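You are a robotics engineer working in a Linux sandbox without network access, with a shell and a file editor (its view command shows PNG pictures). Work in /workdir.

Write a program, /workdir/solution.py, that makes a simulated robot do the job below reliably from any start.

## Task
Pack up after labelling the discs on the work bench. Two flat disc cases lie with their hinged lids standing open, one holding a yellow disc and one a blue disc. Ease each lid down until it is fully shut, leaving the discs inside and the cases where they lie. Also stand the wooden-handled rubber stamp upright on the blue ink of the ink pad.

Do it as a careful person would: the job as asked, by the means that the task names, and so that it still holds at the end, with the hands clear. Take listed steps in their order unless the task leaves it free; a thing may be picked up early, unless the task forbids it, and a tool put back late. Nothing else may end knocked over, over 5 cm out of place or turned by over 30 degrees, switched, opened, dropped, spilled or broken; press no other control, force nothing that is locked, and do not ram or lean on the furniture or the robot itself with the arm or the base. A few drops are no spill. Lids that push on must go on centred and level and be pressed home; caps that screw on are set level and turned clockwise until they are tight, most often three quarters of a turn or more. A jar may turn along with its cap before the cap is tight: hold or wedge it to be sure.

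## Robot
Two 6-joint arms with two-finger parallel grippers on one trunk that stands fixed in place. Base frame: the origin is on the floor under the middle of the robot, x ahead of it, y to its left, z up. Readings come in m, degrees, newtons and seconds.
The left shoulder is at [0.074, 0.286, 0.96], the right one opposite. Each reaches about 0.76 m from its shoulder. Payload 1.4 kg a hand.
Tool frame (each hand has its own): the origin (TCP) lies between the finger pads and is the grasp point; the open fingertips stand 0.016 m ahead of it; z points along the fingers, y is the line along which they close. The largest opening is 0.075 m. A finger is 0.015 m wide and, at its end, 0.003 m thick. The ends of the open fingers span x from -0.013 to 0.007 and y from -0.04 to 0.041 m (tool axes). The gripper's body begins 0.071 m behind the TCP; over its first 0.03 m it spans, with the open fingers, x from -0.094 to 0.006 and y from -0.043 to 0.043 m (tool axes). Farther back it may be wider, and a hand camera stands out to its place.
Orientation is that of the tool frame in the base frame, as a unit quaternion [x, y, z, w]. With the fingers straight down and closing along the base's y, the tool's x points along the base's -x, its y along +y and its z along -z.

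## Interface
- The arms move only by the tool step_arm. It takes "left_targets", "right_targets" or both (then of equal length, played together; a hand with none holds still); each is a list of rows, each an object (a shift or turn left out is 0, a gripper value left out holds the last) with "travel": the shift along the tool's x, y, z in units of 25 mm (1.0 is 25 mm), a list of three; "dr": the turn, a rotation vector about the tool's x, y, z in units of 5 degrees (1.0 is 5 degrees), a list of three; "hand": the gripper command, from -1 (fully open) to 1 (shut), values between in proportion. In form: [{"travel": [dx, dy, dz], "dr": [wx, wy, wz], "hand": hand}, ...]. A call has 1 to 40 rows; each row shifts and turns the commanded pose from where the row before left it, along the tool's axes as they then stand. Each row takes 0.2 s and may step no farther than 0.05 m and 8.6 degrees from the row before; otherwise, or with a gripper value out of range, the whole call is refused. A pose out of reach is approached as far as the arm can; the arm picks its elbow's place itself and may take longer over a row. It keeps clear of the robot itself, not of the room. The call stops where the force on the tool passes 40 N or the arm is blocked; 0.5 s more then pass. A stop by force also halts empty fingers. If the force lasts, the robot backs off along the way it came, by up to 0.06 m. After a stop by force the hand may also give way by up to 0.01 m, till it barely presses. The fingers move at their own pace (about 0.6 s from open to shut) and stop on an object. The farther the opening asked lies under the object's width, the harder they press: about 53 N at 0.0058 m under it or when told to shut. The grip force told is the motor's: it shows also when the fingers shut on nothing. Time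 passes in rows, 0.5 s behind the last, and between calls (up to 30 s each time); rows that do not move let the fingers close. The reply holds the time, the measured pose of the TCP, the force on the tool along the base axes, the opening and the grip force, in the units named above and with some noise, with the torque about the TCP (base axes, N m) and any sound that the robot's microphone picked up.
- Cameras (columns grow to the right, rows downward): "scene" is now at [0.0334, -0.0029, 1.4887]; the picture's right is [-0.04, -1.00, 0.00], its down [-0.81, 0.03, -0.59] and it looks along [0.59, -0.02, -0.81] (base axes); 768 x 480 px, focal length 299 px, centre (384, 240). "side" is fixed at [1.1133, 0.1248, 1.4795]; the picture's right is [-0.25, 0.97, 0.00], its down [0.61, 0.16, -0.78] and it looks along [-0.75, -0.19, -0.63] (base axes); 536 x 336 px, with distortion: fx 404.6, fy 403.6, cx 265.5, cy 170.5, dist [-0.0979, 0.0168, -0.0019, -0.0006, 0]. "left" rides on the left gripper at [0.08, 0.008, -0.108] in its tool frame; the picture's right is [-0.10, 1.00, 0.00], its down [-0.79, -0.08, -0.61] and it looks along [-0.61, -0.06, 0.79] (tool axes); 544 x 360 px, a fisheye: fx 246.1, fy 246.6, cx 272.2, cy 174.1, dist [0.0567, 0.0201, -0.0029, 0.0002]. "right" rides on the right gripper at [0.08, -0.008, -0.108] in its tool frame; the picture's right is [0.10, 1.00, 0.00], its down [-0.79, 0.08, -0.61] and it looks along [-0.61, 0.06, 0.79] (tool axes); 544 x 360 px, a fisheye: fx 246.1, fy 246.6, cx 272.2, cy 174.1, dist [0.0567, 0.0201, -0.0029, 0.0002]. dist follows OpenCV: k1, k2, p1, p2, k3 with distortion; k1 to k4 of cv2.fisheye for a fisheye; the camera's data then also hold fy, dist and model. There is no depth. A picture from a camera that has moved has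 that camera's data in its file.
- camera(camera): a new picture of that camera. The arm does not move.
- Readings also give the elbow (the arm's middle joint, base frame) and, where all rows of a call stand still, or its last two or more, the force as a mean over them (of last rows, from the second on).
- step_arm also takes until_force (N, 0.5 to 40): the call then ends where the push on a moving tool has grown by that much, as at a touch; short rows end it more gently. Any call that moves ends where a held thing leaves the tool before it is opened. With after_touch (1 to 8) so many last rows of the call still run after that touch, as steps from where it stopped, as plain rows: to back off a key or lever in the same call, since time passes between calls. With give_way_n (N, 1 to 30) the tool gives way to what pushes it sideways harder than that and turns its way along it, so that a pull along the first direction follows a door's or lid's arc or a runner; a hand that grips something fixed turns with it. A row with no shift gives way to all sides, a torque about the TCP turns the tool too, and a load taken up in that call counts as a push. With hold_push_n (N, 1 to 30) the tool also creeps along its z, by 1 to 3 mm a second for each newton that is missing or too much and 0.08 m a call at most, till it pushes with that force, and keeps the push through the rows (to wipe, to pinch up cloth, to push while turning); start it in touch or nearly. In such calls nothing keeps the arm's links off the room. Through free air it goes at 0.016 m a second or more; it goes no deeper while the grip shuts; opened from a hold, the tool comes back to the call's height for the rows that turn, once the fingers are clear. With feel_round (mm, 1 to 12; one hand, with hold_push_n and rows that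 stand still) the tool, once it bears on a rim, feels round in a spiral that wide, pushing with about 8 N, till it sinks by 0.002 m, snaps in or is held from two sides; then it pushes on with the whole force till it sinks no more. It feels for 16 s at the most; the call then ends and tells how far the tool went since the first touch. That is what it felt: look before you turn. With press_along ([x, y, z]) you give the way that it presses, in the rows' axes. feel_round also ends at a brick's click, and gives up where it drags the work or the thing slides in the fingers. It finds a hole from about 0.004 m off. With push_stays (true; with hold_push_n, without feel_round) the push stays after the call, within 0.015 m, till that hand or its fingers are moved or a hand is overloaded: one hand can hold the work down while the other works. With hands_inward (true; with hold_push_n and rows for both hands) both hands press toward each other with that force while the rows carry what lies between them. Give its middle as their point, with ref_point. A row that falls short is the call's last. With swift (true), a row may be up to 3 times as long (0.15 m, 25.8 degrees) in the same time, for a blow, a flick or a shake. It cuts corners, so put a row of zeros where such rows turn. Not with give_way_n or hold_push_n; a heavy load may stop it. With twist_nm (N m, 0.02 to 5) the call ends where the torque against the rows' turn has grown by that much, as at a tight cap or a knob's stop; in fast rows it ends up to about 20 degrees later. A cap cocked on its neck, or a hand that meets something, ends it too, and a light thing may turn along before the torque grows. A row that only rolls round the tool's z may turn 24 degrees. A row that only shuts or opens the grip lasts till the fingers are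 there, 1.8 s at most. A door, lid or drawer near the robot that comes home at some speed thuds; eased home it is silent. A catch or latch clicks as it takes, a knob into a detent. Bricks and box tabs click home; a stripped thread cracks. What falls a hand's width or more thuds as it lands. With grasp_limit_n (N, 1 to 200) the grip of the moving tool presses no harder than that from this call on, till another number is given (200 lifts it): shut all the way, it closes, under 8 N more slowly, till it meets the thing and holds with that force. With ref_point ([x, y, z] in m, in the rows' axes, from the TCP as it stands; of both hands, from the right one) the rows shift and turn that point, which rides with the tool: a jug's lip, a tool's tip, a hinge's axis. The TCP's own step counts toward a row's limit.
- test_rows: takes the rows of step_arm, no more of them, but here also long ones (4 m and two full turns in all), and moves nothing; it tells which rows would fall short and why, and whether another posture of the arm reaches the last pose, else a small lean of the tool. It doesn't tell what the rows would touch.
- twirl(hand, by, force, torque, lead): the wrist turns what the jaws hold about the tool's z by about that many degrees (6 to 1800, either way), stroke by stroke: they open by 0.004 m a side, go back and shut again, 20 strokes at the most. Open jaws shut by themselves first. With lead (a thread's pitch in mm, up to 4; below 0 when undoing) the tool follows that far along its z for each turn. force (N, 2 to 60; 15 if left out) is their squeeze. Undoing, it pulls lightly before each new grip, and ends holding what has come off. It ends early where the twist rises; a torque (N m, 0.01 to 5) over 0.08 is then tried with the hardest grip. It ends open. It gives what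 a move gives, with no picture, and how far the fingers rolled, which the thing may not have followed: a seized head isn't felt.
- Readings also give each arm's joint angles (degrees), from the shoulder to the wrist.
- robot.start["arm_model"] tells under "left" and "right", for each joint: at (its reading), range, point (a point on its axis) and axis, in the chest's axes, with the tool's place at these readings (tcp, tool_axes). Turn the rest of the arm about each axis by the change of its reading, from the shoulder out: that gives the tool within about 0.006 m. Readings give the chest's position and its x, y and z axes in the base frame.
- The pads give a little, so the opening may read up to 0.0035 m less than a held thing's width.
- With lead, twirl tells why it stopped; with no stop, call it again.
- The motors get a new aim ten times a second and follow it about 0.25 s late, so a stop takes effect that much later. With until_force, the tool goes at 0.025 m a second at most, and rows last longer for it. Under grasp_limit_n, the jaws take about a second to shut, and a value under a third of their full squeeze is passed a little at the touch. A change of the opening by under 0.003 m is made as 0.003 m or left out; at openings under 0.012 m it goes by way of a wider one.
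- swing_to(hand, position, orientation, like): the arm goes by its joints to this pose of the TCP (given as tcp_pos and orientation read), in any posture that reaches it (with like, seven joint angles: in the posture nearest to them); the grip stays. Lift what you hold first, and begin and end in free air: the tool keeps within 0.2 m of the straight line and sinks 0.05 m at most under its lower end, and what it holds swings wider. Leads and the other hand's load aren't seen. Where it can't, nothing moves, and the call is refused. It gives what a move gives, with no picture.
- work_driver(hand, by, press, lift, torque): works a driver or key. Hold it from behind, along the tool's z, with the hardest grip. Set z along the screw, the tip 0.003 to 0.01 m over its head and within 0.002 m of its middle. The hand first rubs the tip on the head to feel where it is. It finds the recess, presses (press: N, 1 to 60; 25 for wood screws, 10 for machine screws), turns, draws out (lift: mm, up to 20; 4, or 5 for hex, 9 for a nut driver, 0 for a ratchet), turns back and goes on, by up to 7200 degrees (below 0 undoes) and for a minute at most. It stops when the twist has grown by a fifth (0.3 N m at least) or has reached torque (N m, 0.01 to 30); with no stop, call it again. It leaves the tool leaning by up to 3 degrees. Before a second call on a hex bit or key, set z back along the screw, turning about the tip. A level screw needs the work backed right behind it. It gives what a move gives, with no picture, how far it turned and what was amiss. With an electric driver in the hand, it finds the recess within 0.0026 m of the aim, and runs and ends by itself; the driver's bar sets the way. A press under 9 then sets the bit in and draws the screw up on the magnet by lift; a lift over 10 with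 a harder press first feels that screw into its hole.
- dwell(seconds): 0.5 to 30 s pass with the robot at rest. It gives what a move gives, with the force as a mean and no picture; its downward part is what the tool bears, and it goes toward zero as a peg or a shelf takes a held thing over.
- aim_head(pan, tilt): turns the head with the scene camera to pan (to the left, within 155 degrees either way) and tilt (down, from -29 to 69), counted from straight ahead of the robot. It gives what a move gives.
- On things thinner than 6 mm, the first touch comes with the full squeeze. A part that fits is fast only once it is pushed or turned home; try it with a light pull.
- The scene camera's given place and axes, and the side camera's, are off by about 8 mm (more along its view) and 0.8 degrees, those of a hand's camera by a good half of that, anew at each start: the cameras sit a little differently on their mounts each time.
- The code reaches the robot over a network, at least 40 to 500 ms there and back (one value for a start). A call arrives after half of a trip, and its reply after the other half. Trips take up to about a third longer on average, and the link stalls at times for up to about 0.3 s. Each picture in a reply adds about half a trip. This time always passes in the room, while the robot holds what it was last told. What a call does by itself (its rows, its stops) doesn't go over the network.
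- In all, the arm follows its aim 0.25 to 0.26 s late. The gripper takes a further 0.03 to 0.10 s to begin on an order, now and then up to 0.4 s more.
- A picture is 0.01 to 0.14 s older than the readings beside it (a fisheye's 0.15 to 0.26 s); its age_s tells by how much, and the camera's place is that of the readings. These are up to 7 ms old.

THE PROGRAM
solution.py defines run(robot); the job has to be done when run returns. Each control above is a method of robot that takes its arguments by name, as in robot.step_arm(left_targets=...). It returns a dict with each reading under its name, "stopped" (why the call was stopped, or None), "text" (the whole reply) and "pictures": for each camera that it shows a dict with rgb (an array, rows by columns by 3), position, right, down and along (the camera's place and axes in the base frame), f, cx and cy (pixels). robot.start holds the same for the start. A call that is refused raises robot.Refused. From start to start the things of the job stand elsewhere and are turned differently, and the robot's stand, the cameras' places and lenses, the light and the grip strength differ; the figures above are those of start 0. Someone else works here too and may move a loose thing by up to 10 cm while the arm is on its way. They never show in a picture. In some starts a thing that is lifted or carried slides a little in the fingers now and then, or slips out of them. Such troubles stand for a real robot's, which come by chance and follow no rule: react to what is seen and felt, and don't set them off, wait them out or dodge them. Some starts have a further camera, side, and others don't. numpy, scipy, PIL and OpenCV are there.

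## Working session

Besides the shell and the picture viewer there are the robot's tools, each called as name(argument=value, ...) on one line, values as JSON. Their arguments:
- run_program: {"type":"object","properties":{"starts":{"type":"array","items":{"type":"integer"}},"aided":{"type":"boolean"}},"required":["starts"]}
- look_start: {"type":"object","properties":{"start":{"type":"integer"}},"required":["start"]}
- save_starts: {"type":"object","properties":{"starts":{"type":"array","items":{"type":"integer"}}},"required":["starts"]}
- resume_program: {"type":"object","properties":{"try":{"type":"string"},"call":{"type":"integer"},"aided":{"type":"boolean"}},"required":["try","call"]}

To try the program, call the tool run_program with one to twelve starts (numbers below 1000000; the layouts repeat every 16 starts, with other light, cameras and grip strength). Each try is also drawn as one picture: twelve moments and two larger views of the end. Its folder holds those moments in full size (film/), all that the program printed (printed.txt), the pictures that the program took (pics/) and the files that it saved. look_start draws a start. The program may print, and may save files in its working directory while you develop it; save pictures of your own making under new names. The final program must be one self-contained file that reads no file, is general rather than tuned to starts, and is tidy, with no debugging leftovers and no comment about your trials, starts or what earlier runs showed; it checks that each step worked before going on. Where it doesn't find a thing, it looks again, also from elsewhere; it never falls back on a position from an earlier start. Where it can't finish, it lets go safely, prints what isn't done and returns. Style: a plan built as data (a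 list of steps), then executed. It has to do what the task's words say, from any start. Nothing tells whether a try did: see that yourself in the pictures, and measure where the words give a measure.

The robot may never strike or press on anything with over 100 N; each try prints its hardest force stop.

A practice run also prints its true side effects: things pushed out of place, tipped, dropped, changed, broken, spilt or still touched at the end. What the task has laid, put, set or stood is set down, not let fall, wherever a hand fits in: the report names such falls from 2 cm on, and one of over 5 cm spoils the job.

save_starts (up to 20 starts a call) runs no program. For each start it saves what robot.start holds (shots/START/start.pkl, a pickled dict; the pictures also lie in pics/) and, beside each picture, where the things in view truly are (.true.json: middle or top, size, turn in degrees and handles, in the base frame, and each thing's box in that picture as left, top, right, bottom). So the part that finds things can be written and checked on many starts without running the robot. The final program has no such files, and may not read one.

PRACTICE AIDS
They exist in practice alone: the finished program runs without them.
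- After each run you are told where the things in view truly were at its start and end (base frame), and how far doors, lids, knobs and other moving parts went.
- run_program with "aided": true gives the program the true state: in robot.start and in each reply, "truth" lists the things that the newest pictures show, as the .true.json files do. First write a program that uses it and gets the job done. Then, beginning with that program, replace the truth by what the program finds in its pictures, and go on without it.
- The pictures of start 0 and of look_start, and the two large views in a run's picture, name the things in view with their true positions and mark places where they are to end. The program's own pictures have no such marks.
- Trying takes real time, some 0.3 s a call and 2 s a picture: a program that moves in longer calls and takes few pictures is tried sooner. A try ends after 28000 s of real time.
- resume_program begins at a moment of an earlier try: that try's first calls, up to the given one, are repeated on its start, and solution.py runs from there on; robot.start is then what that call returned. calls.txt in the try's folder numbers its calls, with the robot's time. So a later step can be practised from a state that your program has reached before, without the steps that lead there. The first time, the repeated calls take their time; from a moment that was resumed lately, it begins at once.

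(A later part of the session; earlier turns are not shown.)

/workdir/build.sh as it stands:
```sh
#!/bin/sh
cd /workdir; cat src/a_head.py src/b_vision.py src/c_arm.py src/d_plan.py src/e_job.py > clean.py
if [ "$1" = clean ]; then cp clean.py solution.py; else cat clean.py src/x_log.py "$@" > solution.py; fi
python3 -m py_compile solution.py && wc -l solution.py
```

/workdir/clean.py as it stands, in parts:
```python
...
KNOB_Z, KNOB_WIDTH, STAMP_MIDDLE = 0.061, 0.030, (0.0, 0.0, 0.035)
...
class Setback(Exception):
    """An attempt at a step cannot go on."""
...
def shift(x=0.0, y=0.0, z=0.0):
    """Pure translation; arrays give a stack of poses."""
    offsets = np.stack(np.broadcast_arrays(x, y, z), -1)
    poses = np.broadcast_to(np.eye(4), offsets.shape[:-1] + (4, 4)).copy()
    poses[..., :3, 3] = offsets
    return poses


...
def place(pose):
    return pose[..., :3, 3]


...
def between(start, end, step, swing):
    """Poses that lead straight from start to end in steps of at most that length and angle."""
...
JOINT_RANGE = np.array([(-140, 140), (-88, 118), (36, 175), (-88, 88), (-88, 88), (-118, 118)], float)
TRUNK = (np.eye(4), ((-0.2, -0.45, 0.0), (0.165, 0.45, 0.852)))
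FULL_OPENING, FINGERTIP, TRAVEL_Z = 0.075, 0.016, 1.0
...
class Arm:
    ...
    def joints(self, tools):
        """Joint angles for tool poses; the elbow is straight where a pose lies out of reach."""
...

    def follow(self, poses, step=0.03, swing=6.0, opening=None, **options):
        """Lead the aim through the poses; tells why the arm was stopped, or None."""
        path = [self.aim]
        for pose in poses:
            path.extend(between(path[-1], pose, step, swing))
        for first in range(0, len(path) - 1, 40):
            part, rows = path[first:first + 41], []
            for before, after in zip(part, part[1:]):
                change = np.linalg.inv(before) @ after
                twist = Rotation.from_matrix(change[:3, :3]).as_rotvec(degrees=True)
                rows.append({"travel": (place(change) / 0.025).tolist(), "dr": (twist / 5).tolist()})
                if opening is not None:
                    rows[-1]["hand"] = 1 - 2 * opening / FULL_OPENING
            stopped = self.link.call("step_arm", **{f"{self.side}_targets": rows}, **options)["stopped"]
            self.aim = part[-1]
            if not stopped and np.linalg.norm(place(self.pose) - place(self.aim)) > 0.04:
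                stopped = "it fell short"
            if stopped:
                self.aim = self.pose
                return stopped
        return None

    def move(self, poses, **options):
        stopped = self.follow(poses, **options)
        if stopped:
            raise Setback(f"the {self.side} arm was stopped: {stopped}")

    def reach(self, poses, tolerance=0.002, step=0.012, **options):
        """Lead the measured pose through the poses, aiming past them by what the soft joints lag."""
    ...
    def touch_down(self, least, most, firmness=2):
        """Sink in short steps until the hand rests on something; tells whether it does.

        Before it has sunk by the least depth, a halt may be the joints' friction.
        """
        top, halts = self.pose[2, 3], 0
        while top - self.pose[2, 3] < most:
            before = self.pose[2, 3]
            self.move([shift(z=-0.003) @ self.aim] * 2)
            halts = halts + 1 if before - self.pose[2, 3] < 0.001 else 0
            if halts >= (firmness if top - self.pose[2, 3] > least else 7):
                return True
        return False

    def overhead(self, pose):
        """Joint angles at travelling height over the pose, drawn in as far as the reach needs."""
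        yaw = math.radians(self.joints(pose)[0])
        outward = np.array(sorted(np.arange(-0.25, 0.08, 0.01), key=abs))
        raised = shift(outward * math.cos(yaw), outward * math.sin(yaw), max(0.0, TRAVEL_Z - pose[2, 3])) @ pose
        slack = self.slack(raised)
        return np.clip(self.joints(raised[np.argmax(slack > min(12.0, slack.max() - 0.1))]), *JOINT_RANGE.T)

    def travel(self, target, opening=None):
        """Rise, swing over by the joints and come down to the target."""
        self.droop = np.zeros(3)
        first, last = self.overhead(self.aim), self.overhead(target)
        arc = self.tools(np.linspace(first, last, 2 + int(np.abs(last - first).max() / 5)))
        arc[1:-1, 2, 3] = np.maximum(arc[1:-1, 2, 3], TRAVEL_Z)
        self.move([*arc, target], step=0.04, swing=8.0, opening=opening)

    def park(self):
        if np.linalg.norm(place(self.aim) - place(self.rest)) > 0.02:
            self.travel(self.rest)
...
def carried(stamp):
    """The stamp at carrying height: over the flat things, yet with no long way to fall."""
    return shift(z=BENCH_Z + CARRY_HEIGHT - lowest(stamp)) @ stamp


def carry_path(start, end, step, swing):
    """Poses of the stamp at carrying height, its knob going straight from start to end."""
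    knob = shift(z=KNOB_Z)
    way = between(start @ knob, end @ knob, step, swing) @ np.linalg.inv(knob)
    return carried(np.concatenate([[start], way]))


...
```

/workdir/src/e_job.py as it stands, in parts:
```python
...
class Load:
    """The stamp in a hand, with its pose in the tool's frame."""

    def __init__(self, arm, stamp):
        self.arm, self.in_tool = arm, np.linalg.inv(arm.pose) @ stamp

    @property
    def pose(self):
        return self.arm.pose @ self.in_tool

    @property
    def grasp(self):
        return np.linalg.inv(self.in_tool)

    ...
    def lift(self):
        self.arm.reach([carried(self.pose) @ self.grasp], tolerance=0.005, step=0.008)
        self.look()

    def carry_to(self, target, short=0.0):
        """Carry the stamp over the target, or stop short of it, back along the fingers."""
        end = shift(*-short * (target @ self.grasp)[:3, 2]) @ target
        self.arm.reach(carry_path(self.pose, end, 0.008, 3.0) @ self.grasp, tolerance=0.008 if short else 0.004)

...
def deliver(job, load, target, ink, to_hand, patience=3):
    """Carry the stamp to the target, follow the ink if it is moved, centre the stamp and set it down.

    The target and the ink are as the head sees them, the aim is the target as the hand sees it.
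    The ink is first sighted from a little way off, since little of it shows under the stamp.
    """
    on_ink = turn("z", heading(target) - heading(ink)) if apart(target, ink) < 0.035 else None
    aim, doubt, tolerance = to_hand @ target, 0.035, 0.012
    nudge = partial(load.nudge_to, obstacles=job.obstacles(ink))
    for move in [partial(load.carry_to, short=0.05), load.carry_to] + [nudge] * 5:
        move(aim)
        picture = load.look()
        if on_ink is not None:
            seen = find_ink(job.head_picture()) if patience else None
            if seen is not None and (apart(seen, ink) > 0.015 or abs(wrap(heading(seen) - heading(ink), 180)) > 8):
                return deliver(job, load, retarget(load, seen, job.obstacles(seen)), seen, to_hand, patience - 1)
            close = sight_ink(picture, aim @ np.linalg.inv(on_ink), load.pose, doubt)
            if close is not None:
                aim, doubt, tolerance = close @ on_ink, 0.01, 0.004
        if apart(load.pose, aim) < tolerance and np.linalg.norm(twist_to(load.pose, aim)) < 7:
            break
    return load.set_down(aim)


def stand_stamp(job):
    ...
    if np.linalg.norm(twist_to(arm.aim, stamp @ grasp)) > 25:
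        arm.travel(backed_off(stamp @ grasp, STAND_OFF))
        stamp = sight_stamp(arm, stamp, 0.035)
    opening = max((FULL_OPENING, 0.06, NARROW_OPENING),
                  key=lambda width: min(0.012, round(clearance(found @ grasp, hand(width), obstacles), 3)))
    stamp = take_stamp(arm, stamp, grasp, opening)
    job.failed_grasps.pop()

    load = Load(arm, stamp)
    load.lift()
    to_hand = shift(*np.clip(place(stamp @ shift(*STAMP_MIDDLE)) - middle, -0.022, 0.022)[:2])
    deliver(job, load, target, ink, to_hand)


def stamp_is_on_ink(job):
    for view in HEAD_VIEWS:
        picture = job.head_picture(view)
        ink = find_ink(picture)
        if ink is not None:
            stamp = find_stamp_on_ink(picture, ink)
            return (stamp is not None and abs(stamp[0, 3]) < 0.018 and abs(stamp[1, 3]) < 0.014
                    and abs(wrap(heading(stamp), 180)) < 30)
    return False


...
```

View /workdir/runs/020_start54/film.png

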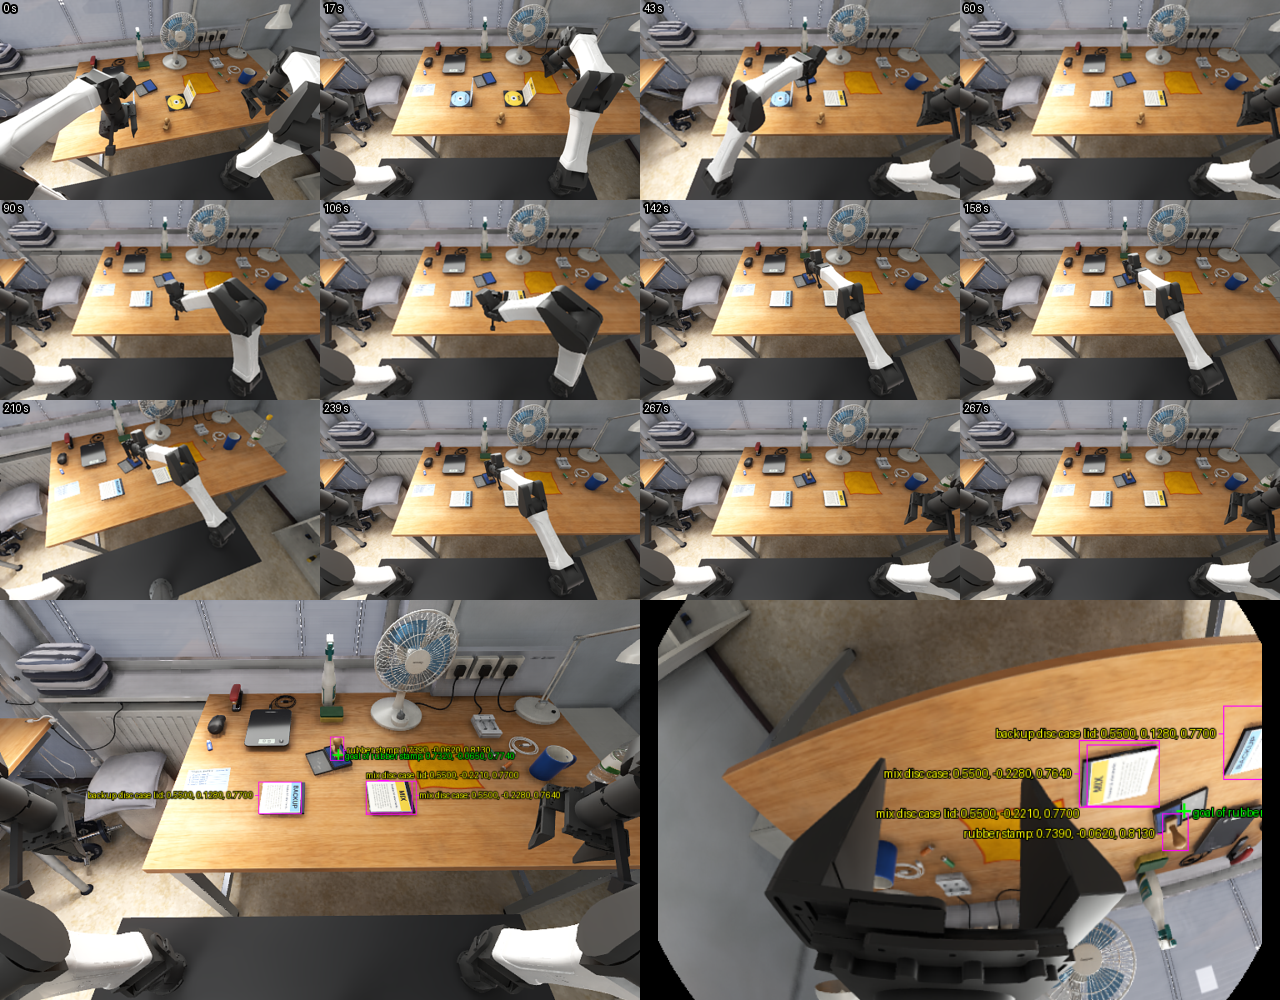

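```bash
cd /workdir && python3 - <<'EOF'
import glob,re,numpy as np
for r in sorted(glob.glob('runs/01[5-9]*')+glob.glob('runs/02*')):
    cur=None
    for l in open(r+'/rep.txt'):
        m=re.search(r'take_stamp \((\S+) (\S+) (\S+) h\S+ l(\d+)\) droop \[(.*?)\]',l)
        if m:
            if cur and cur[1]: print(r[5:],cur[0],'ink',cur[1][0][0],[z-774 for x,z in cur[1]])
            cur=((int(m[1]),int(m[3])-760,m[5]),[]) if int(m[4])<20 and int(m[1])<520 else None
        m=re.search(r'(0\.\d+) \((\S+) (\S+) (\S+) h.*ink d',l)
        if m and cur and float(m[1])>0.45: cur[1].append((int(m[2]),int(m[4])))
    if cur and cur[1]: print(r[5:],cur[0],'ink',cur[1][0][0],[z-774 for x,z in cur[1]])
EOF
```

```text
015_start25 (389, 1, '-5.  -1.9  0. ') ink 684 [0, -1, 0]
015_start27 (281, 2, '-2.1  4.5  0. ') ink 658 [8, 11, 10, 12]
015_start29 (362, -2, '-0.7  2.3  0. ') ink 640 [0, 1, 3]
017_start33 (504, 6, '-2.5  5.5  0. ') ink 608 [7, 7]
017_start34 (368, 3, '-3.6  3.1  0. ') ink 718 [5, 6, 6, 7, 6]
017_start35 (323, 5, '2.1 2.9 0. ') ink 575 [5]
017_start36 (335, 11, '-5.2  4.7  0. ') ink 691 [15, 18]
017_start37 (411, -4, '-0.1  3.   0. ') ink 691 [-5, -4, -5, -4]
017_start39 (465, 4, '3.6 3.4 0. ') ink 652 [3, 3, 3]
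018_start40 (395, 5, ' 3.  -1.4  0. ') ink 521 [3, 3, 3]
018_start42 (343, 1, '3.3 1.4 0. ') ink 546 [0, 0]
018_start43 (280, 0, '-3.2  4.1  0. ') ink 652 [11]
018_start44 (423, 3, '1.3 1.3 0. ') ink 691 [-3, -4, -2, -4]
018_start45 (362, -3, '-2.2  2.3  0. ') ink 641 [-1, 1]
018_start46 (435, -2, '-0.5 -1.3  0. ') ink 575 [0, -2]
018_start47 (350, -3, '-2.7 -1.1  0. ') ink 628 [-7, -7, -8]
018_start50 (372, 2, '-4.   4.2  0. ') ink 718 [4, 5, 6, 7]
019_start38 (436, 9, '-5.5 -0.7  0. ') ink 719 [19, 12]
020_start38 (389, 4, '1.7 5.2 0. ') ink 727 [10, 12]
020_start41 (390, 0, '-3.8 -1.8  0. ') ink 683 [0]
020_start48 (327, -1, '-1.4 -2.3  0. ') ink 646 [1, -4, -4]
020_start49 (503, 5, '-2.3  5.5  0. ') ink 608 [6, 8, 8, 7, 6, 7]
020_start52 (337, 10, '-6.3  4.9  0. ') ink 705 [23]
020_start53 (413, -5, '1.3 1.  0. ') ink 696 [-8, -5]
020_start54 (501, 8, '-4.4  3.5  0. ') ink 725 [10, 11, 15]
020_start57 (390, 0, '-5.5 -1.3  0. ') ink 684 [-2, -2]
```

```bash
cd /workdir && python3 - <<'EOF'
p='src/c_arm.py'; s=open(p).read()
s=s.replace('''    def follow(self, poses,''','''    def drawn_in(self, pose, distances):
        """The pose moved level toward the shoulder by each of the distances."""
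        yaw = math.radians(self.joints(pose)[0])
        return shift(-distances * math.cos(yaw), -distances * math.sin(yaw)) @ pose

    def within_reach(self, pose):
        nearer = self.drawn_in(pose, np.arange(0.0, 0.1, 0.001))
        return nearer[np.argmax(self.joints(nearer)[:, 2] > LEAST_ELBOW)]

    def follow(self, poses,''')
s=s.replace("path.extend(between(path[-1], pose, step, swing))","path.extend(between(path[-1], self.within_reach(pose), step, swing))")
s=s.replace('''            self.aim = part[-1]
            if not stopped and np.linalg.norm(place(self.pose) - place(self.aim)) > 0.04:
                stopped = "it fell short"
            if stopped:
                self.aim = self.pose
                return stopped
''','''            self.aim = self.pose if stopped else part[-1]
            if stopped:
                return stopped
''')
s=s.replace('''            self.move([shift(z=-0.003) @ self.aim] * 2)
''','''            if self.follow([shift(z=-0.003) @ self.aim] * 2):
                return True
''')
s=s.replace('''        yaw = math.radians(self.joints(pose)[0])
        outward = np.array(sorted(np.arange(-0.25, 0.08, 0.01), key=abs))
        raised = shift(outward * math.cos(yaw), outward * math.sin(yaw), max(0.0, TRAVEL_Z - pose[2, 3])) @ pose
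''','''        distances = np.array(sorted(np.arange(-0.07, 0.26, 0.01), key=abs))
        raised = shift(z=max(0.0, TRAVEL_Z - pose[2, 3])) @ self.drawn_in(pose, distances)
''')
s=s.replace('''        self.move([*arc, target], step=0.04, swing=8.0, opening=opening)
''','''        self.move([*arc, target], step=0.04, swing=8.0, opening=opening)
        if np.linalg.norm(place(self.pose) - place(target)) > 0.04:
            raise Setback(f"the {self.side} arm fell short")
''')
s=s.replace("TRUNK = (","LEAST_ELBOW = 31.0\nTRUNK = (")
open(p,'w').write(s)

p='src/e_job.py'; s=open(p).read()
s=s.replace('''    """The stamp in a hand, with its pose in the tool's frame."""

    def __init__(self, arm, stamp):
        self.arm, self.in_tool = arm, np.linalg.inv(arm.pose) @ stamp
''','''    """The stamp in a hand: its pose in the tool's frame, and how far it truly sags under the readings."""

    def __init__(self, arm, stamp, sag):
        self.arm, self.in_tool, self.sag = arm, np.linalg.inv(arm.pose) @ stamp, sag
''')
s=s.replace("self.arm.reach([carried(self.pose) @ self.grasp], tolerance=0.005, step=0.008)","self.arm.reach([shift(z=self.sag) @ carried(self.pose) @ self.grasp], tolerance=0.005, step=0.008)")
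s=s.replace("        self.arm.reach(carry_path(self.pose, end, 0.008, 3.0) @ self.grasp, tolerance=0.008 if short else 0.004)","        path = shift(z=self.sag) @ carry_path(self.pose, end, 0.008, 3.0)\n        self.arm.reach(path @ self.grasp, tolerance=0.008 if short else 0.005)")
s=s.replace('''                aim, doubt, tolerance = close @ on_ink, 0.01, 0.004
''','''                aim, doubt, tolerance = close @ on_ink, 0.01, 0.005
                load.sag = max(-0.004, aim[2, 3] - target[2, 3])
''')
s=s.replace("[nudge] * 5","[nudge] * 4")
old=s[s.index("    load = Load(arm, stamp)\n"):s.index("def stamp_is_on_ink")]
new='''    x, y, z = np.clip(place(stamp @ shift(*STAMP_MIDDLE)) - middle, (-0.022, -0.022, -0.003), 0.022)
    load = Load(arm, stamp, sag=1.5 * z)  # it grows as the arm reaches out
    load.lift()
    deliver(job, load, target, ink, shift(x, y, load.sag))


'''
s=s.replace(old,new)
open(p,'w').write(s)
EOF
./build.sh; grep -n "def travel" -A12 clean.py
```

```text
1349 solution.py
800:    def travel(self, target, opening=None):
801-        """Rise, swing over by the joints and come down to the target."""
802-        self.droop = np.zeros(3)
803-        first, last = self.overhead(self.aim), self.overhead(target)
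804-        arc = self.tools(np.linspace(first, last, 2 + int(np.abs(last - first).max() / 5)))
805-        arc[1:-1, 2, 3] = np.maximum(arc[1:-1, 2, 3], TRAVEL_Z)
806-        self.move([*arc, target], step=0.04, swing=8.0, opening=opening)
807-        if np.linalg.norm(place(self.pose) - place(target)) > 0.04:
808-            raise Setback(f"the {self.side} arm fell short")
809-
810-    def park(self):
811-        if np.linalg.norm(place(self.aim) - place(self.rest)) > 0.02:
812-            self.travel(self.rest)
```

run_program(starts=[52,54,36,51,55,56,58,59])

```text
start 52: the program ran to its end; ended at 136 s after 72 calls; force stops 0; side effects: none; picture: runs/021_start52/film.png
truly, at the start (base frame, m): mix disc case lid middle [0.5, -0.297, 0.833], turned to 100.0 degrees (shut 0.0, open 170.0); backup disc case lid middle [0.5, 0.053, 0.833], turned to 100.0 degrees (shut 0.0, open 170.0); rubber stamp middle [0.345, 0.082, 0.799], turned 171.0 degrees; ink pad top [0.69, -0.042, 0.774], turned 82.0 degrees; backup disc middle [0.5, 0.13, 0.765], turned -180.0 degrees; backup disc case middle [0.5, 0.122, 0.764], turned -180.0 degrees; mix disc case middle [0.5, -0.228, 0.764], turned -180.0 degrees; mix disc middle [0.5, -0.22, 0.765], turned -180.0 degrees; track sheet middle [0.58, 0.39, 0.76], turned -86.0 degrees
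truly, at the end (base frame, m): mix disc case lid middle [0.5, -0.222, 0.77], turned to -0.0 degrees (shut 0.0, open 170.0); backup disc case lid middle [0.5, 0.128, 0.77], turned to -0.0 degrees (shut 0.0, open 170.0); rubber stamp middle [0.693, -0.04, 0.813], turned 80.0 degrees; ink pad top [0.692, -0.041, 0.774], turned 83.0 degrees; mix disc case middle [0.5, -0.228, 0.764], turned 180.0 degrees; mix disc middle [0.5, -0.22, 0.765], turned 180.0 degrees; track sheet middle [0.58, 0.39, 0.76], turned -86.0 degrees
truly, parts that move: mix disc case lid turns from 0 (shut) to 170 (open) degrees: 100 at the start, -0 to 100 on the way, -0 at the end; backup disc case lid turns from 0 (shut) to 170 (open) degrees: 100 at the start, -0 to 100 on the way, -0 at the end; desk fan speed dial turns from 0 (shut) to 120 (open) degrees: 0 at the start, 0 to 0 on the way, 0 at the end; desk fan vanes turns from 0 (shut) to 180 (open) degrees: -0 at the start, -0 to -0 on the way, -0 at the end; spray bottle trigger turns from 0 (shut) to 20 (open) degrees: -0 at the start, -0 to -0 on the way, -0 at the end; kitchen scale tare button slides from 0 (shut) to 2 (open) mm: -0 at the start, -0 to -0 on the way, -0 at the end
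Both cases are shut and the stamp stands on the ink.

start 54: the program ran to its end; ended at 143 s after 87 calls; force stops 0; side effects: none; picture: runs/021_start54/film.png
truly, at the start (base frame, m): mix disc case lid middle [0.55, -0.297, 0.833], turned to 100.0 degrees (shut 0.0, open 170.0); backup disc case lid middle [0.55, 0.053, 0.833], turned to 100.0 degrees (shut 0.0, open 170.0); rubber stamp middle [0.394, -0.119, 0.799], turned 149.0 degrees; ink pad top [0.729, -0.066, 0.774], turned 19.0 degrees; backup disc case middle [0.55, 0.122, 0.764], turned -180.0 degrees; backup disc middle [0.55, 0.13, 0.765], turned -180.0 degrees
truly, at the end (base frame, m): mix disc case lid middle [0.55, -0.221, 0.77], turned to -0.0 degrees (shut 0.0, open 170.0); backup disc case lid middle [0.55, 0.128, 0.77], turned to -0.0 degrees (shut 0.0, open 170.0); rubber stamp middle [0.733, -0.064, 0.813], turned -160.0 degrees; ink pad top [0.732, -0.065, 0.774], turned 19.0 degrees
truly, parts that move: mix disc case lid turns from 0 (shut) to 170 (open) degrees: 100 at the start, -0 to 100 on the way, -0 at the end; backup disc case lid turns from 0 (shut) to 170 (open) degrees: 100 at the start, -0 to 100 on the way, -0 at the end; desk fan vanes turns from 0 (shut) to 180 (open) degrees: -0 at the start, -0 to -0 on the way, -0 at the end; desk fan speed dial turns from 0 (shut) to 120 (open) degrees: 0 at the start, 0 to 0 on the way, 0 at the end; kitchen scale tare button slides from 0 (shut) to 2 (open) mm: -0 at the start, -0 to -0 on the way, -0 at the end; spray bottle trigger turns from 0 (shut) to 20 (open) degrees: -0 at the start, -0 to -0 on the way, -0 at the end
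Both cases are shut and the stamp stands on the ink.

start 36: the program ran to its end; ended at 141 s after 71 calls; force stops 0; side effects: none; picture: runs/021_start36/film.png
truly, at the start (base frame, m): mix disc case lid middle [0.5, -0.297, 0.833], turned to 100.0 degrees (shut 0.0, open 170.0); backup disc case lid middle [0.5, 0.053, 0.833], turned to 100.0 degrees (shut 0.0, open 170.0); rubber stamp middle [0.345, 0.082, 0.799], turned 171.0 degrees; ink pad top [0.69, -0.042, 0.774], turned 82.0 degrees; backup disc case middle [0.5, 0.122, 0.764], turned -180.0 degrees; backup disc middle [0.5, 0.13, 0.765], turned -180.0 degrees; mix disc case middle [0.5, -0.228, 0.764], turned -180.0 degrees; mix disc middle [0.5, -0.22, 0.765], turned -180.0 degrees
truly, at the end (base frame, m): mix disc case lid middle [0.5, -0.222, 0.77], turned to -0.0 degrees (shut 0.0, open 170.0); backup disc case lid middle [0.5, 0.129, 0.77], turned to -0.0 degrees (shut 0.0, open 170.0); rubber stamp middle [0.694, -0.042, 0.813], turned 79.0 degrees; ink pad top [0.691, -0.041, 0.774], turned 82.0 degrees; mix disc case middle [0.5, -0.228, 0.764], turned 180.0 degrees; mix disc middle [0.5, -0.22, 0.765], turned 180.0 degrees; track sheet middle [0.58, 0.39, 0.76], turned -86.0 degrees
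truly, parts that move: mix disc case lid turns from 0 (shut) to 170 (open) degrees: 100 at the start, -0 to 100 on the way, -0 at the end; backup disc case lid turns from 0 (shut) to 170 (open) degrees: 100 at the start, -0 to 100 on the way, -0 at the end; desk fan vanes turns from 0 (shut) to 180 (open) degrees: -0 at the start, -0 to -0 on the way, -0 at the end; desk fan speed dial turns from 0 (shut) to 120 (open) degrees: 0 at the start, 0 to 0 on the way, 0 at the end; kitchen scale tare button slides from 0 (shut) to 2 (open) mm: -0 at the start, -0 to -0 on the way, -0 at the end; spray bottle trigger turns from 0 (shut) to 20 (open) degrees: -0 at the start, -0 to -0 on the way, -0 at the end
Both cases are shut and the stamp stands on the ink.

start 51: the program ran to its end; ended at 124 s after 67 calls; force stops 0; side effects: none; picture: runs/021_start51/film.png
truly, at the start (base frame, m): mix disc case lid middle [0.5, -0.247, 0.833], turned to 100.0 degrees (shut 0.0, open 170.0); backup disc case lid middle [0.5, 0.103, 0.833], turned to 100.0 degrees (shut 0.0, open 170.0); rubber stamp middle [0.323, 0.107, 0.799], turned -92.0 degrees; ink pad top [0.573, -0.011, 0.774], turned -89.0 degrees; backup disc middle [0.5, 0.18, 0.765], turned -180.0 degrees; backup disc case middle [0.5, 0.172, 0.764], turned -180.0 degrees; ink pad middle [0.609, -0.01, 0.768], turned -89.0 degrees; mix disc case middle [0.5, -0.178, 0.764], turned -180.0 degrees; mix disc middle [0.5, -0.17, 0.765], turned -180.0 degrees
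truly, at the end (base frame, m): mix disc case lid middle [0.5, -0.172, 0.77], turned to -0.0 degrees (shut 0.0, open 170.0); backup disc case lid middle [0.5, 0.179, 0.77], turned to -0.0 degrees (shut 0.0, open 170.0); rubber stamp middle [0.576, -0.01, 0.813], turned -91.0 degrees; ink pad top [0.574, -0.01, 0.774], turned -89.0 degrees; track sheet middle [0.58, 0.44, 0.76], turned -86.0 degrees; mix disc case middle [0.5, -0.178, 0.764], turned -180.0 degrees; backup disc middle [0.5, 0.181, 0.765], turned -180.0 degrees
truly, parts that move: mix disc case lid turns from 0 (shut) to 170 (open) degrees: 100 at the start, -0 to 100 on the way, -0 at the end; backup disc case lid turns from 0 (shut) to 170 (open) degrees: 100 at the start, -0 to 100 on the way, -0 at the end; desk fan vanes turns from 0 (shut) to 180 (open) degrees: -0 at the start, -0 to -0 on the way, -0 at the end; desk fan speed dial turns from 0 (shut) to 120 (open) degrees: 0 at the start, 0 to 0 on the way, 0 at the end; kitchen scale tare button slides from 0 (shut) to 2 (open) mm: -0 at the start, -0 to -0 on the way, -0 at the end; spray bottle trigger turns from 0 (shut) to 20 (open) degrees: -0 at the start, -0 to -0 on the way, -0 at the end
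Both cases are shut and the stamp stands on the ink.

start 55: the program ran to its end; ended at 129 s after 68 calls; force stops 0; side effects: none; picture: runs/021_start55/film.png
truly, at the start (base frame, m): mix disc case lid middle [0.5, -0.247, 0.833], turned to 100.0 degrees (shut 0.0, open 170.0); backup disc case lid middle [0.5, 0.103, 0.833], turned to 100.0 degrees (shut 0.0, open 170.0); rubber stamp middle [0.465, -0.004, 0.799], turned -107.0 degrees; ink pad top [0.652, 0.031, 0.774], turned -93.0 degrees; backup disc middle [0.5, 0.18, 0.765], turned -180.0 degrees; backup disc case middle [0.5, 0.172, 0.764], turned -180.0 degrees; mix disc case middle [0.5, -0.178, 0.764], turned -180.0 degrees; mix disc middle [0.5, -0.17, 0.765], turned -180.0 degrees
truly, at the end (base frame, m): mix disc case lid middle [0.5, -0.172, 0.77], turned to -0.0 degrees (shut 0.0, open 170.0); backup disc case lid middle [0.5, 0.178, 0.77], turned to -0.0 degrees (shut 0.0, open 170.0); rubber stamp middle [0.659, 0.029, 0.813], turned -92.0 degrees; ink pad top [0.654, 0.03, 0.774], turned -93.0 degrees; track sheet middle [0.58, 0.44, 0.76], turned -86.0 degrees; backup disc middle [0.5, 0.18, 0.765], turned -180.0 degrees
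truly, parts that move: mix disc case lid turns from 0 (shut) to 170 (open) degrees: 100 at the start, -0 to 100 on the way, -0 at the end; backup disc case lid turns from 0 (shut) to 170 (open) degrees: 100 at the start, -0 to 100 on the way, -0 at the end; desk fan vanes turns from 0 (shut) to 180 (open) degrees: -0 at the start, -0 to -0 on the way, -0 at the end; desk fan speed dial turns from 0 (shut) to 120 (open) degrees: 0 at the start, 0 to 0 on the way, 0 at the end; kitchen scale tare button slides from 0 (shut) to 2 (open) mm: -0 at the start, -0 to -0 on the way, -0 at the end; spray bottle trigger turns from 0 (shut) to 20 (open) degrees: -0 at the start, -0 to -0 on the way, -0 at the end
Both cases are shut and the stamp stands on the ink.

start 56: the program ran to its end; ended at 143 s after 72 calls; force stops 0; side effects: none; picture: runs/021_start56/film.png
truly, at the start (base frame, m): mix disc case lid middle [0.5, -0.297, 0.833], turned to 100.0 degrees (shut 0.0, open 170.0); backup disc case lid middle [0.5, 0.053, 0.833], turned to 100.0 degrees (shut 0.0, open 170.0); rubber stamp middle [0.399, -0.096, 0.799], turned 81.0 degrees; ink pad top [0.521, -0.056, 0.774], turned -82.0 degrees; backup disc middle [0.5, 0.13, 0.765], turned -180.0 degrees; backup disc case middle [0.5, 0.122, 0.764], turned -180.0 degrees; ink pad middle [0.557, -0.051, 0.768], turned -82.0 degrees; mix disc case middle [0.5, -0.228, 0.764], turned -180.0 degrees; mix disc middle [0.5, -0.22, 0.765], turned -180.0 degrees
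truly, at the end (base frame, m): mix disc case lid middle [0.5, -0.221, 0.77], turned to -0.0 degrees (shut 0.0, open 170.0); backup disc case lid middle [0.5, 0.128, 0.77], turned to -0.0 degrees (shut 0.0, open 170.0); rubber stamp middle [0.525, -0.057, 0.813], turned 99.0 degrees; ink pad top [0.523, -0.058, 0.774], turned -81.0 degrees; mix disc case middle [0.5, -0.228, 0.764], turned -180.0 degrees; mix disc middle [0.5, -0.22, 0.765], turned -180.0 degrees; track sheet middle [0.58, 0.39, 0.76], turned -86.0 degrees
truly, parts that move: mix disc case lid turns from 0 (shut) to 170 (open) degrees: 100 at the start, -0 to 100 on the way, -0 at the end; backup disc case lid turns from 0 (shut) to 170 (open) degrees: 100 at the start, -0 to 100 on the way, -0 at the end; desk fan vanes turns from 0 (shut) to 180 (open) degrees: -0 at the start, -0 to -0 on the way, -0 at the end; desk fan speed dial turns from 0 (shut) to 120 (open) degrees: 0 at the start, 0 to 0 on the way, 0 at the end
Both cases are shut and the stamp stands on the ink.

start 58: the program ran to its end; ended at 127 s after 71 calls; force stops 0; side effects: none; picture: runs/021_start58/film.png
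truly, at the start (base frame, m): mix disc case lid middle [0.5, -0.297, 0.833], turned to 100.0 degrees (shut 0.0, open 170.0); backup disc case lid middle [0.5, 0.053, 0.833], turned to 100.0 degrees (shut 0.0, open 170.0); rubber stamp middle [0.342, 0.072, 0.799], turned 8.0 degrees; ink pad top [0.542, -0.025, 0.774], turned -141.0 degrees; backup disc middle [0.5, 0.13, 0.765], turned -180.0 degrees; backup disc case middle [0.5, 0.122, 0.764], turned -180.0 degrees; ink pad middle [0.565, -0.053, 0.768], turned -141.0 degrees; mix disc case middle [0.5, -0.228, 0.764], turned -180.0 degrees; mix disc middle [0.5, -0.22, 0.765], turned -180.0 degrees
truly, at the end (base frame, m): mix disc case lid middle [0.5, -0.222, 0.77], turned to -0.0 degrees (shut 0.0, open 170.0); backup disc case lid middle [0.5, 0.128, 0.77], turned to -0.0 degrees (shut 0.0, open 170.0); rubber stamp middle [0.545, -0.032, 0.813], turned 39.0 degrees; ink pad top [0.543, -0.026, 0.774], turned -141.0 degrees; mix disc case middle [0.5, -0.228, 0.764], turned -180.0 degrees; mix disc middle [0.5, -0.22, 0.765], turned -180.0 degrees; track sheet middle [0.58, 0.39, 0.76], turned -86.0 degrees
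truly, parts that move: mix disc case lid turns from 0 (shut) to 170 (open) degrees: 100 at the start, -0 to 100 on the way, -0 at the end; backup disc case lid turns from 0 (shut) to 170 (open) degrees: 100 at the start, -0 to 100 on the way, -0 at the end; desk fan vanes turns from 0 (shut) to 180 (open) degrees: -0 at the start, -0 to -0 on the way, -0 at the end; desk fan speed dial turns from 0 (shut) to 120 (open) degrees: 0 at the start, 0 to 0 on the way, 0 at the end; kitchen scale tare button slides from 0 (shut) to 2 (open) mm: -0 at the start, -0 to -0 on the way, -0 at the end
Both cases are shut and the stamp stands on the ink.

start 59: the program ran to its end; ended at 169 s after 90 calls; force stops 0; side effects: none; picture: runs/021_start59/film.png
truly, at the start (base frame, m): mix disc case lid middle [0.5, -0.247, 0.833], turned to 100.0 degrees (shut 0.0, open 170.0); backup disc case lid middle [0.5, 0.103, 0.833], turned to 100.0 degrees (shut 0.0, open 170.0); rubber stamp middle [0.284, -0.008, 0.799], turned -99.0 degrees; ink pad top [0.66, -0.081, 0.774], turned -48.0 degrees; backup disc case middle [0.5, 0.172, 0.764], turned -180.0 degrees; backup disc middle [0.5, 0.18, 0.765], turned -180.0 degrees; mix disc middle [0.5, -0.17, 0.765], turned -180.0 degrees; mix disc case middle [0.5, -0.178, 0.764], turned -180.0 degrees
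truly, at the end (base frame, m): mix disc case lid middle [0.5, -0.172, 0.77], turned to -0.0 degrees (shut 0.0, open 170.0); backup disc case lid middle [0.5, 0.179, 0.77], turned to -0.0 degrees (shut 0.0, open 170.0); rubber stamp middle [0.661, -0.081, 0.813], turned 132.0 degrees; ink pad top [0.662, -0.08, 0.774], turned -48.0 degrees; track sheet middle [0.58, 0.44, 0.76], turned -86.0 degrees; mix disc case middle [0.5, -0.178, 0.764], turned 180.0 degrees
truly, parts that move: mix disc case lid turns from 0 (shut) to 170 (open) degrees: 100 at the start, -0 to 100 on the way, -0 at the end; backup disc case lid turns from 0 (shut) to 170 (open) degrees: 100 at the start, -0 to 100 on the way, -0 at the end; desk fan vanes turns from 0 (shut) to 180 (open) degrees: -0 at the start, -0 to -0 on the way, -0 at the end; desk fan speed dial turns from 0 (shut) to 120 (open) degrees: 0 at the start, 0 to 0 on the way, 0 at the end; spray bottle trigger turns from 0 (shut) to 20 (open) degrees: -0 at the start, -0 to -0 on the way, -0 at the end; kitchen scale tare button slides from 0 (shut) to 2 (open) mm: -0 at the start, -0 to -0 on the way, -0 at the end
Both cases are shut and the stamp stands on the ink.
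```

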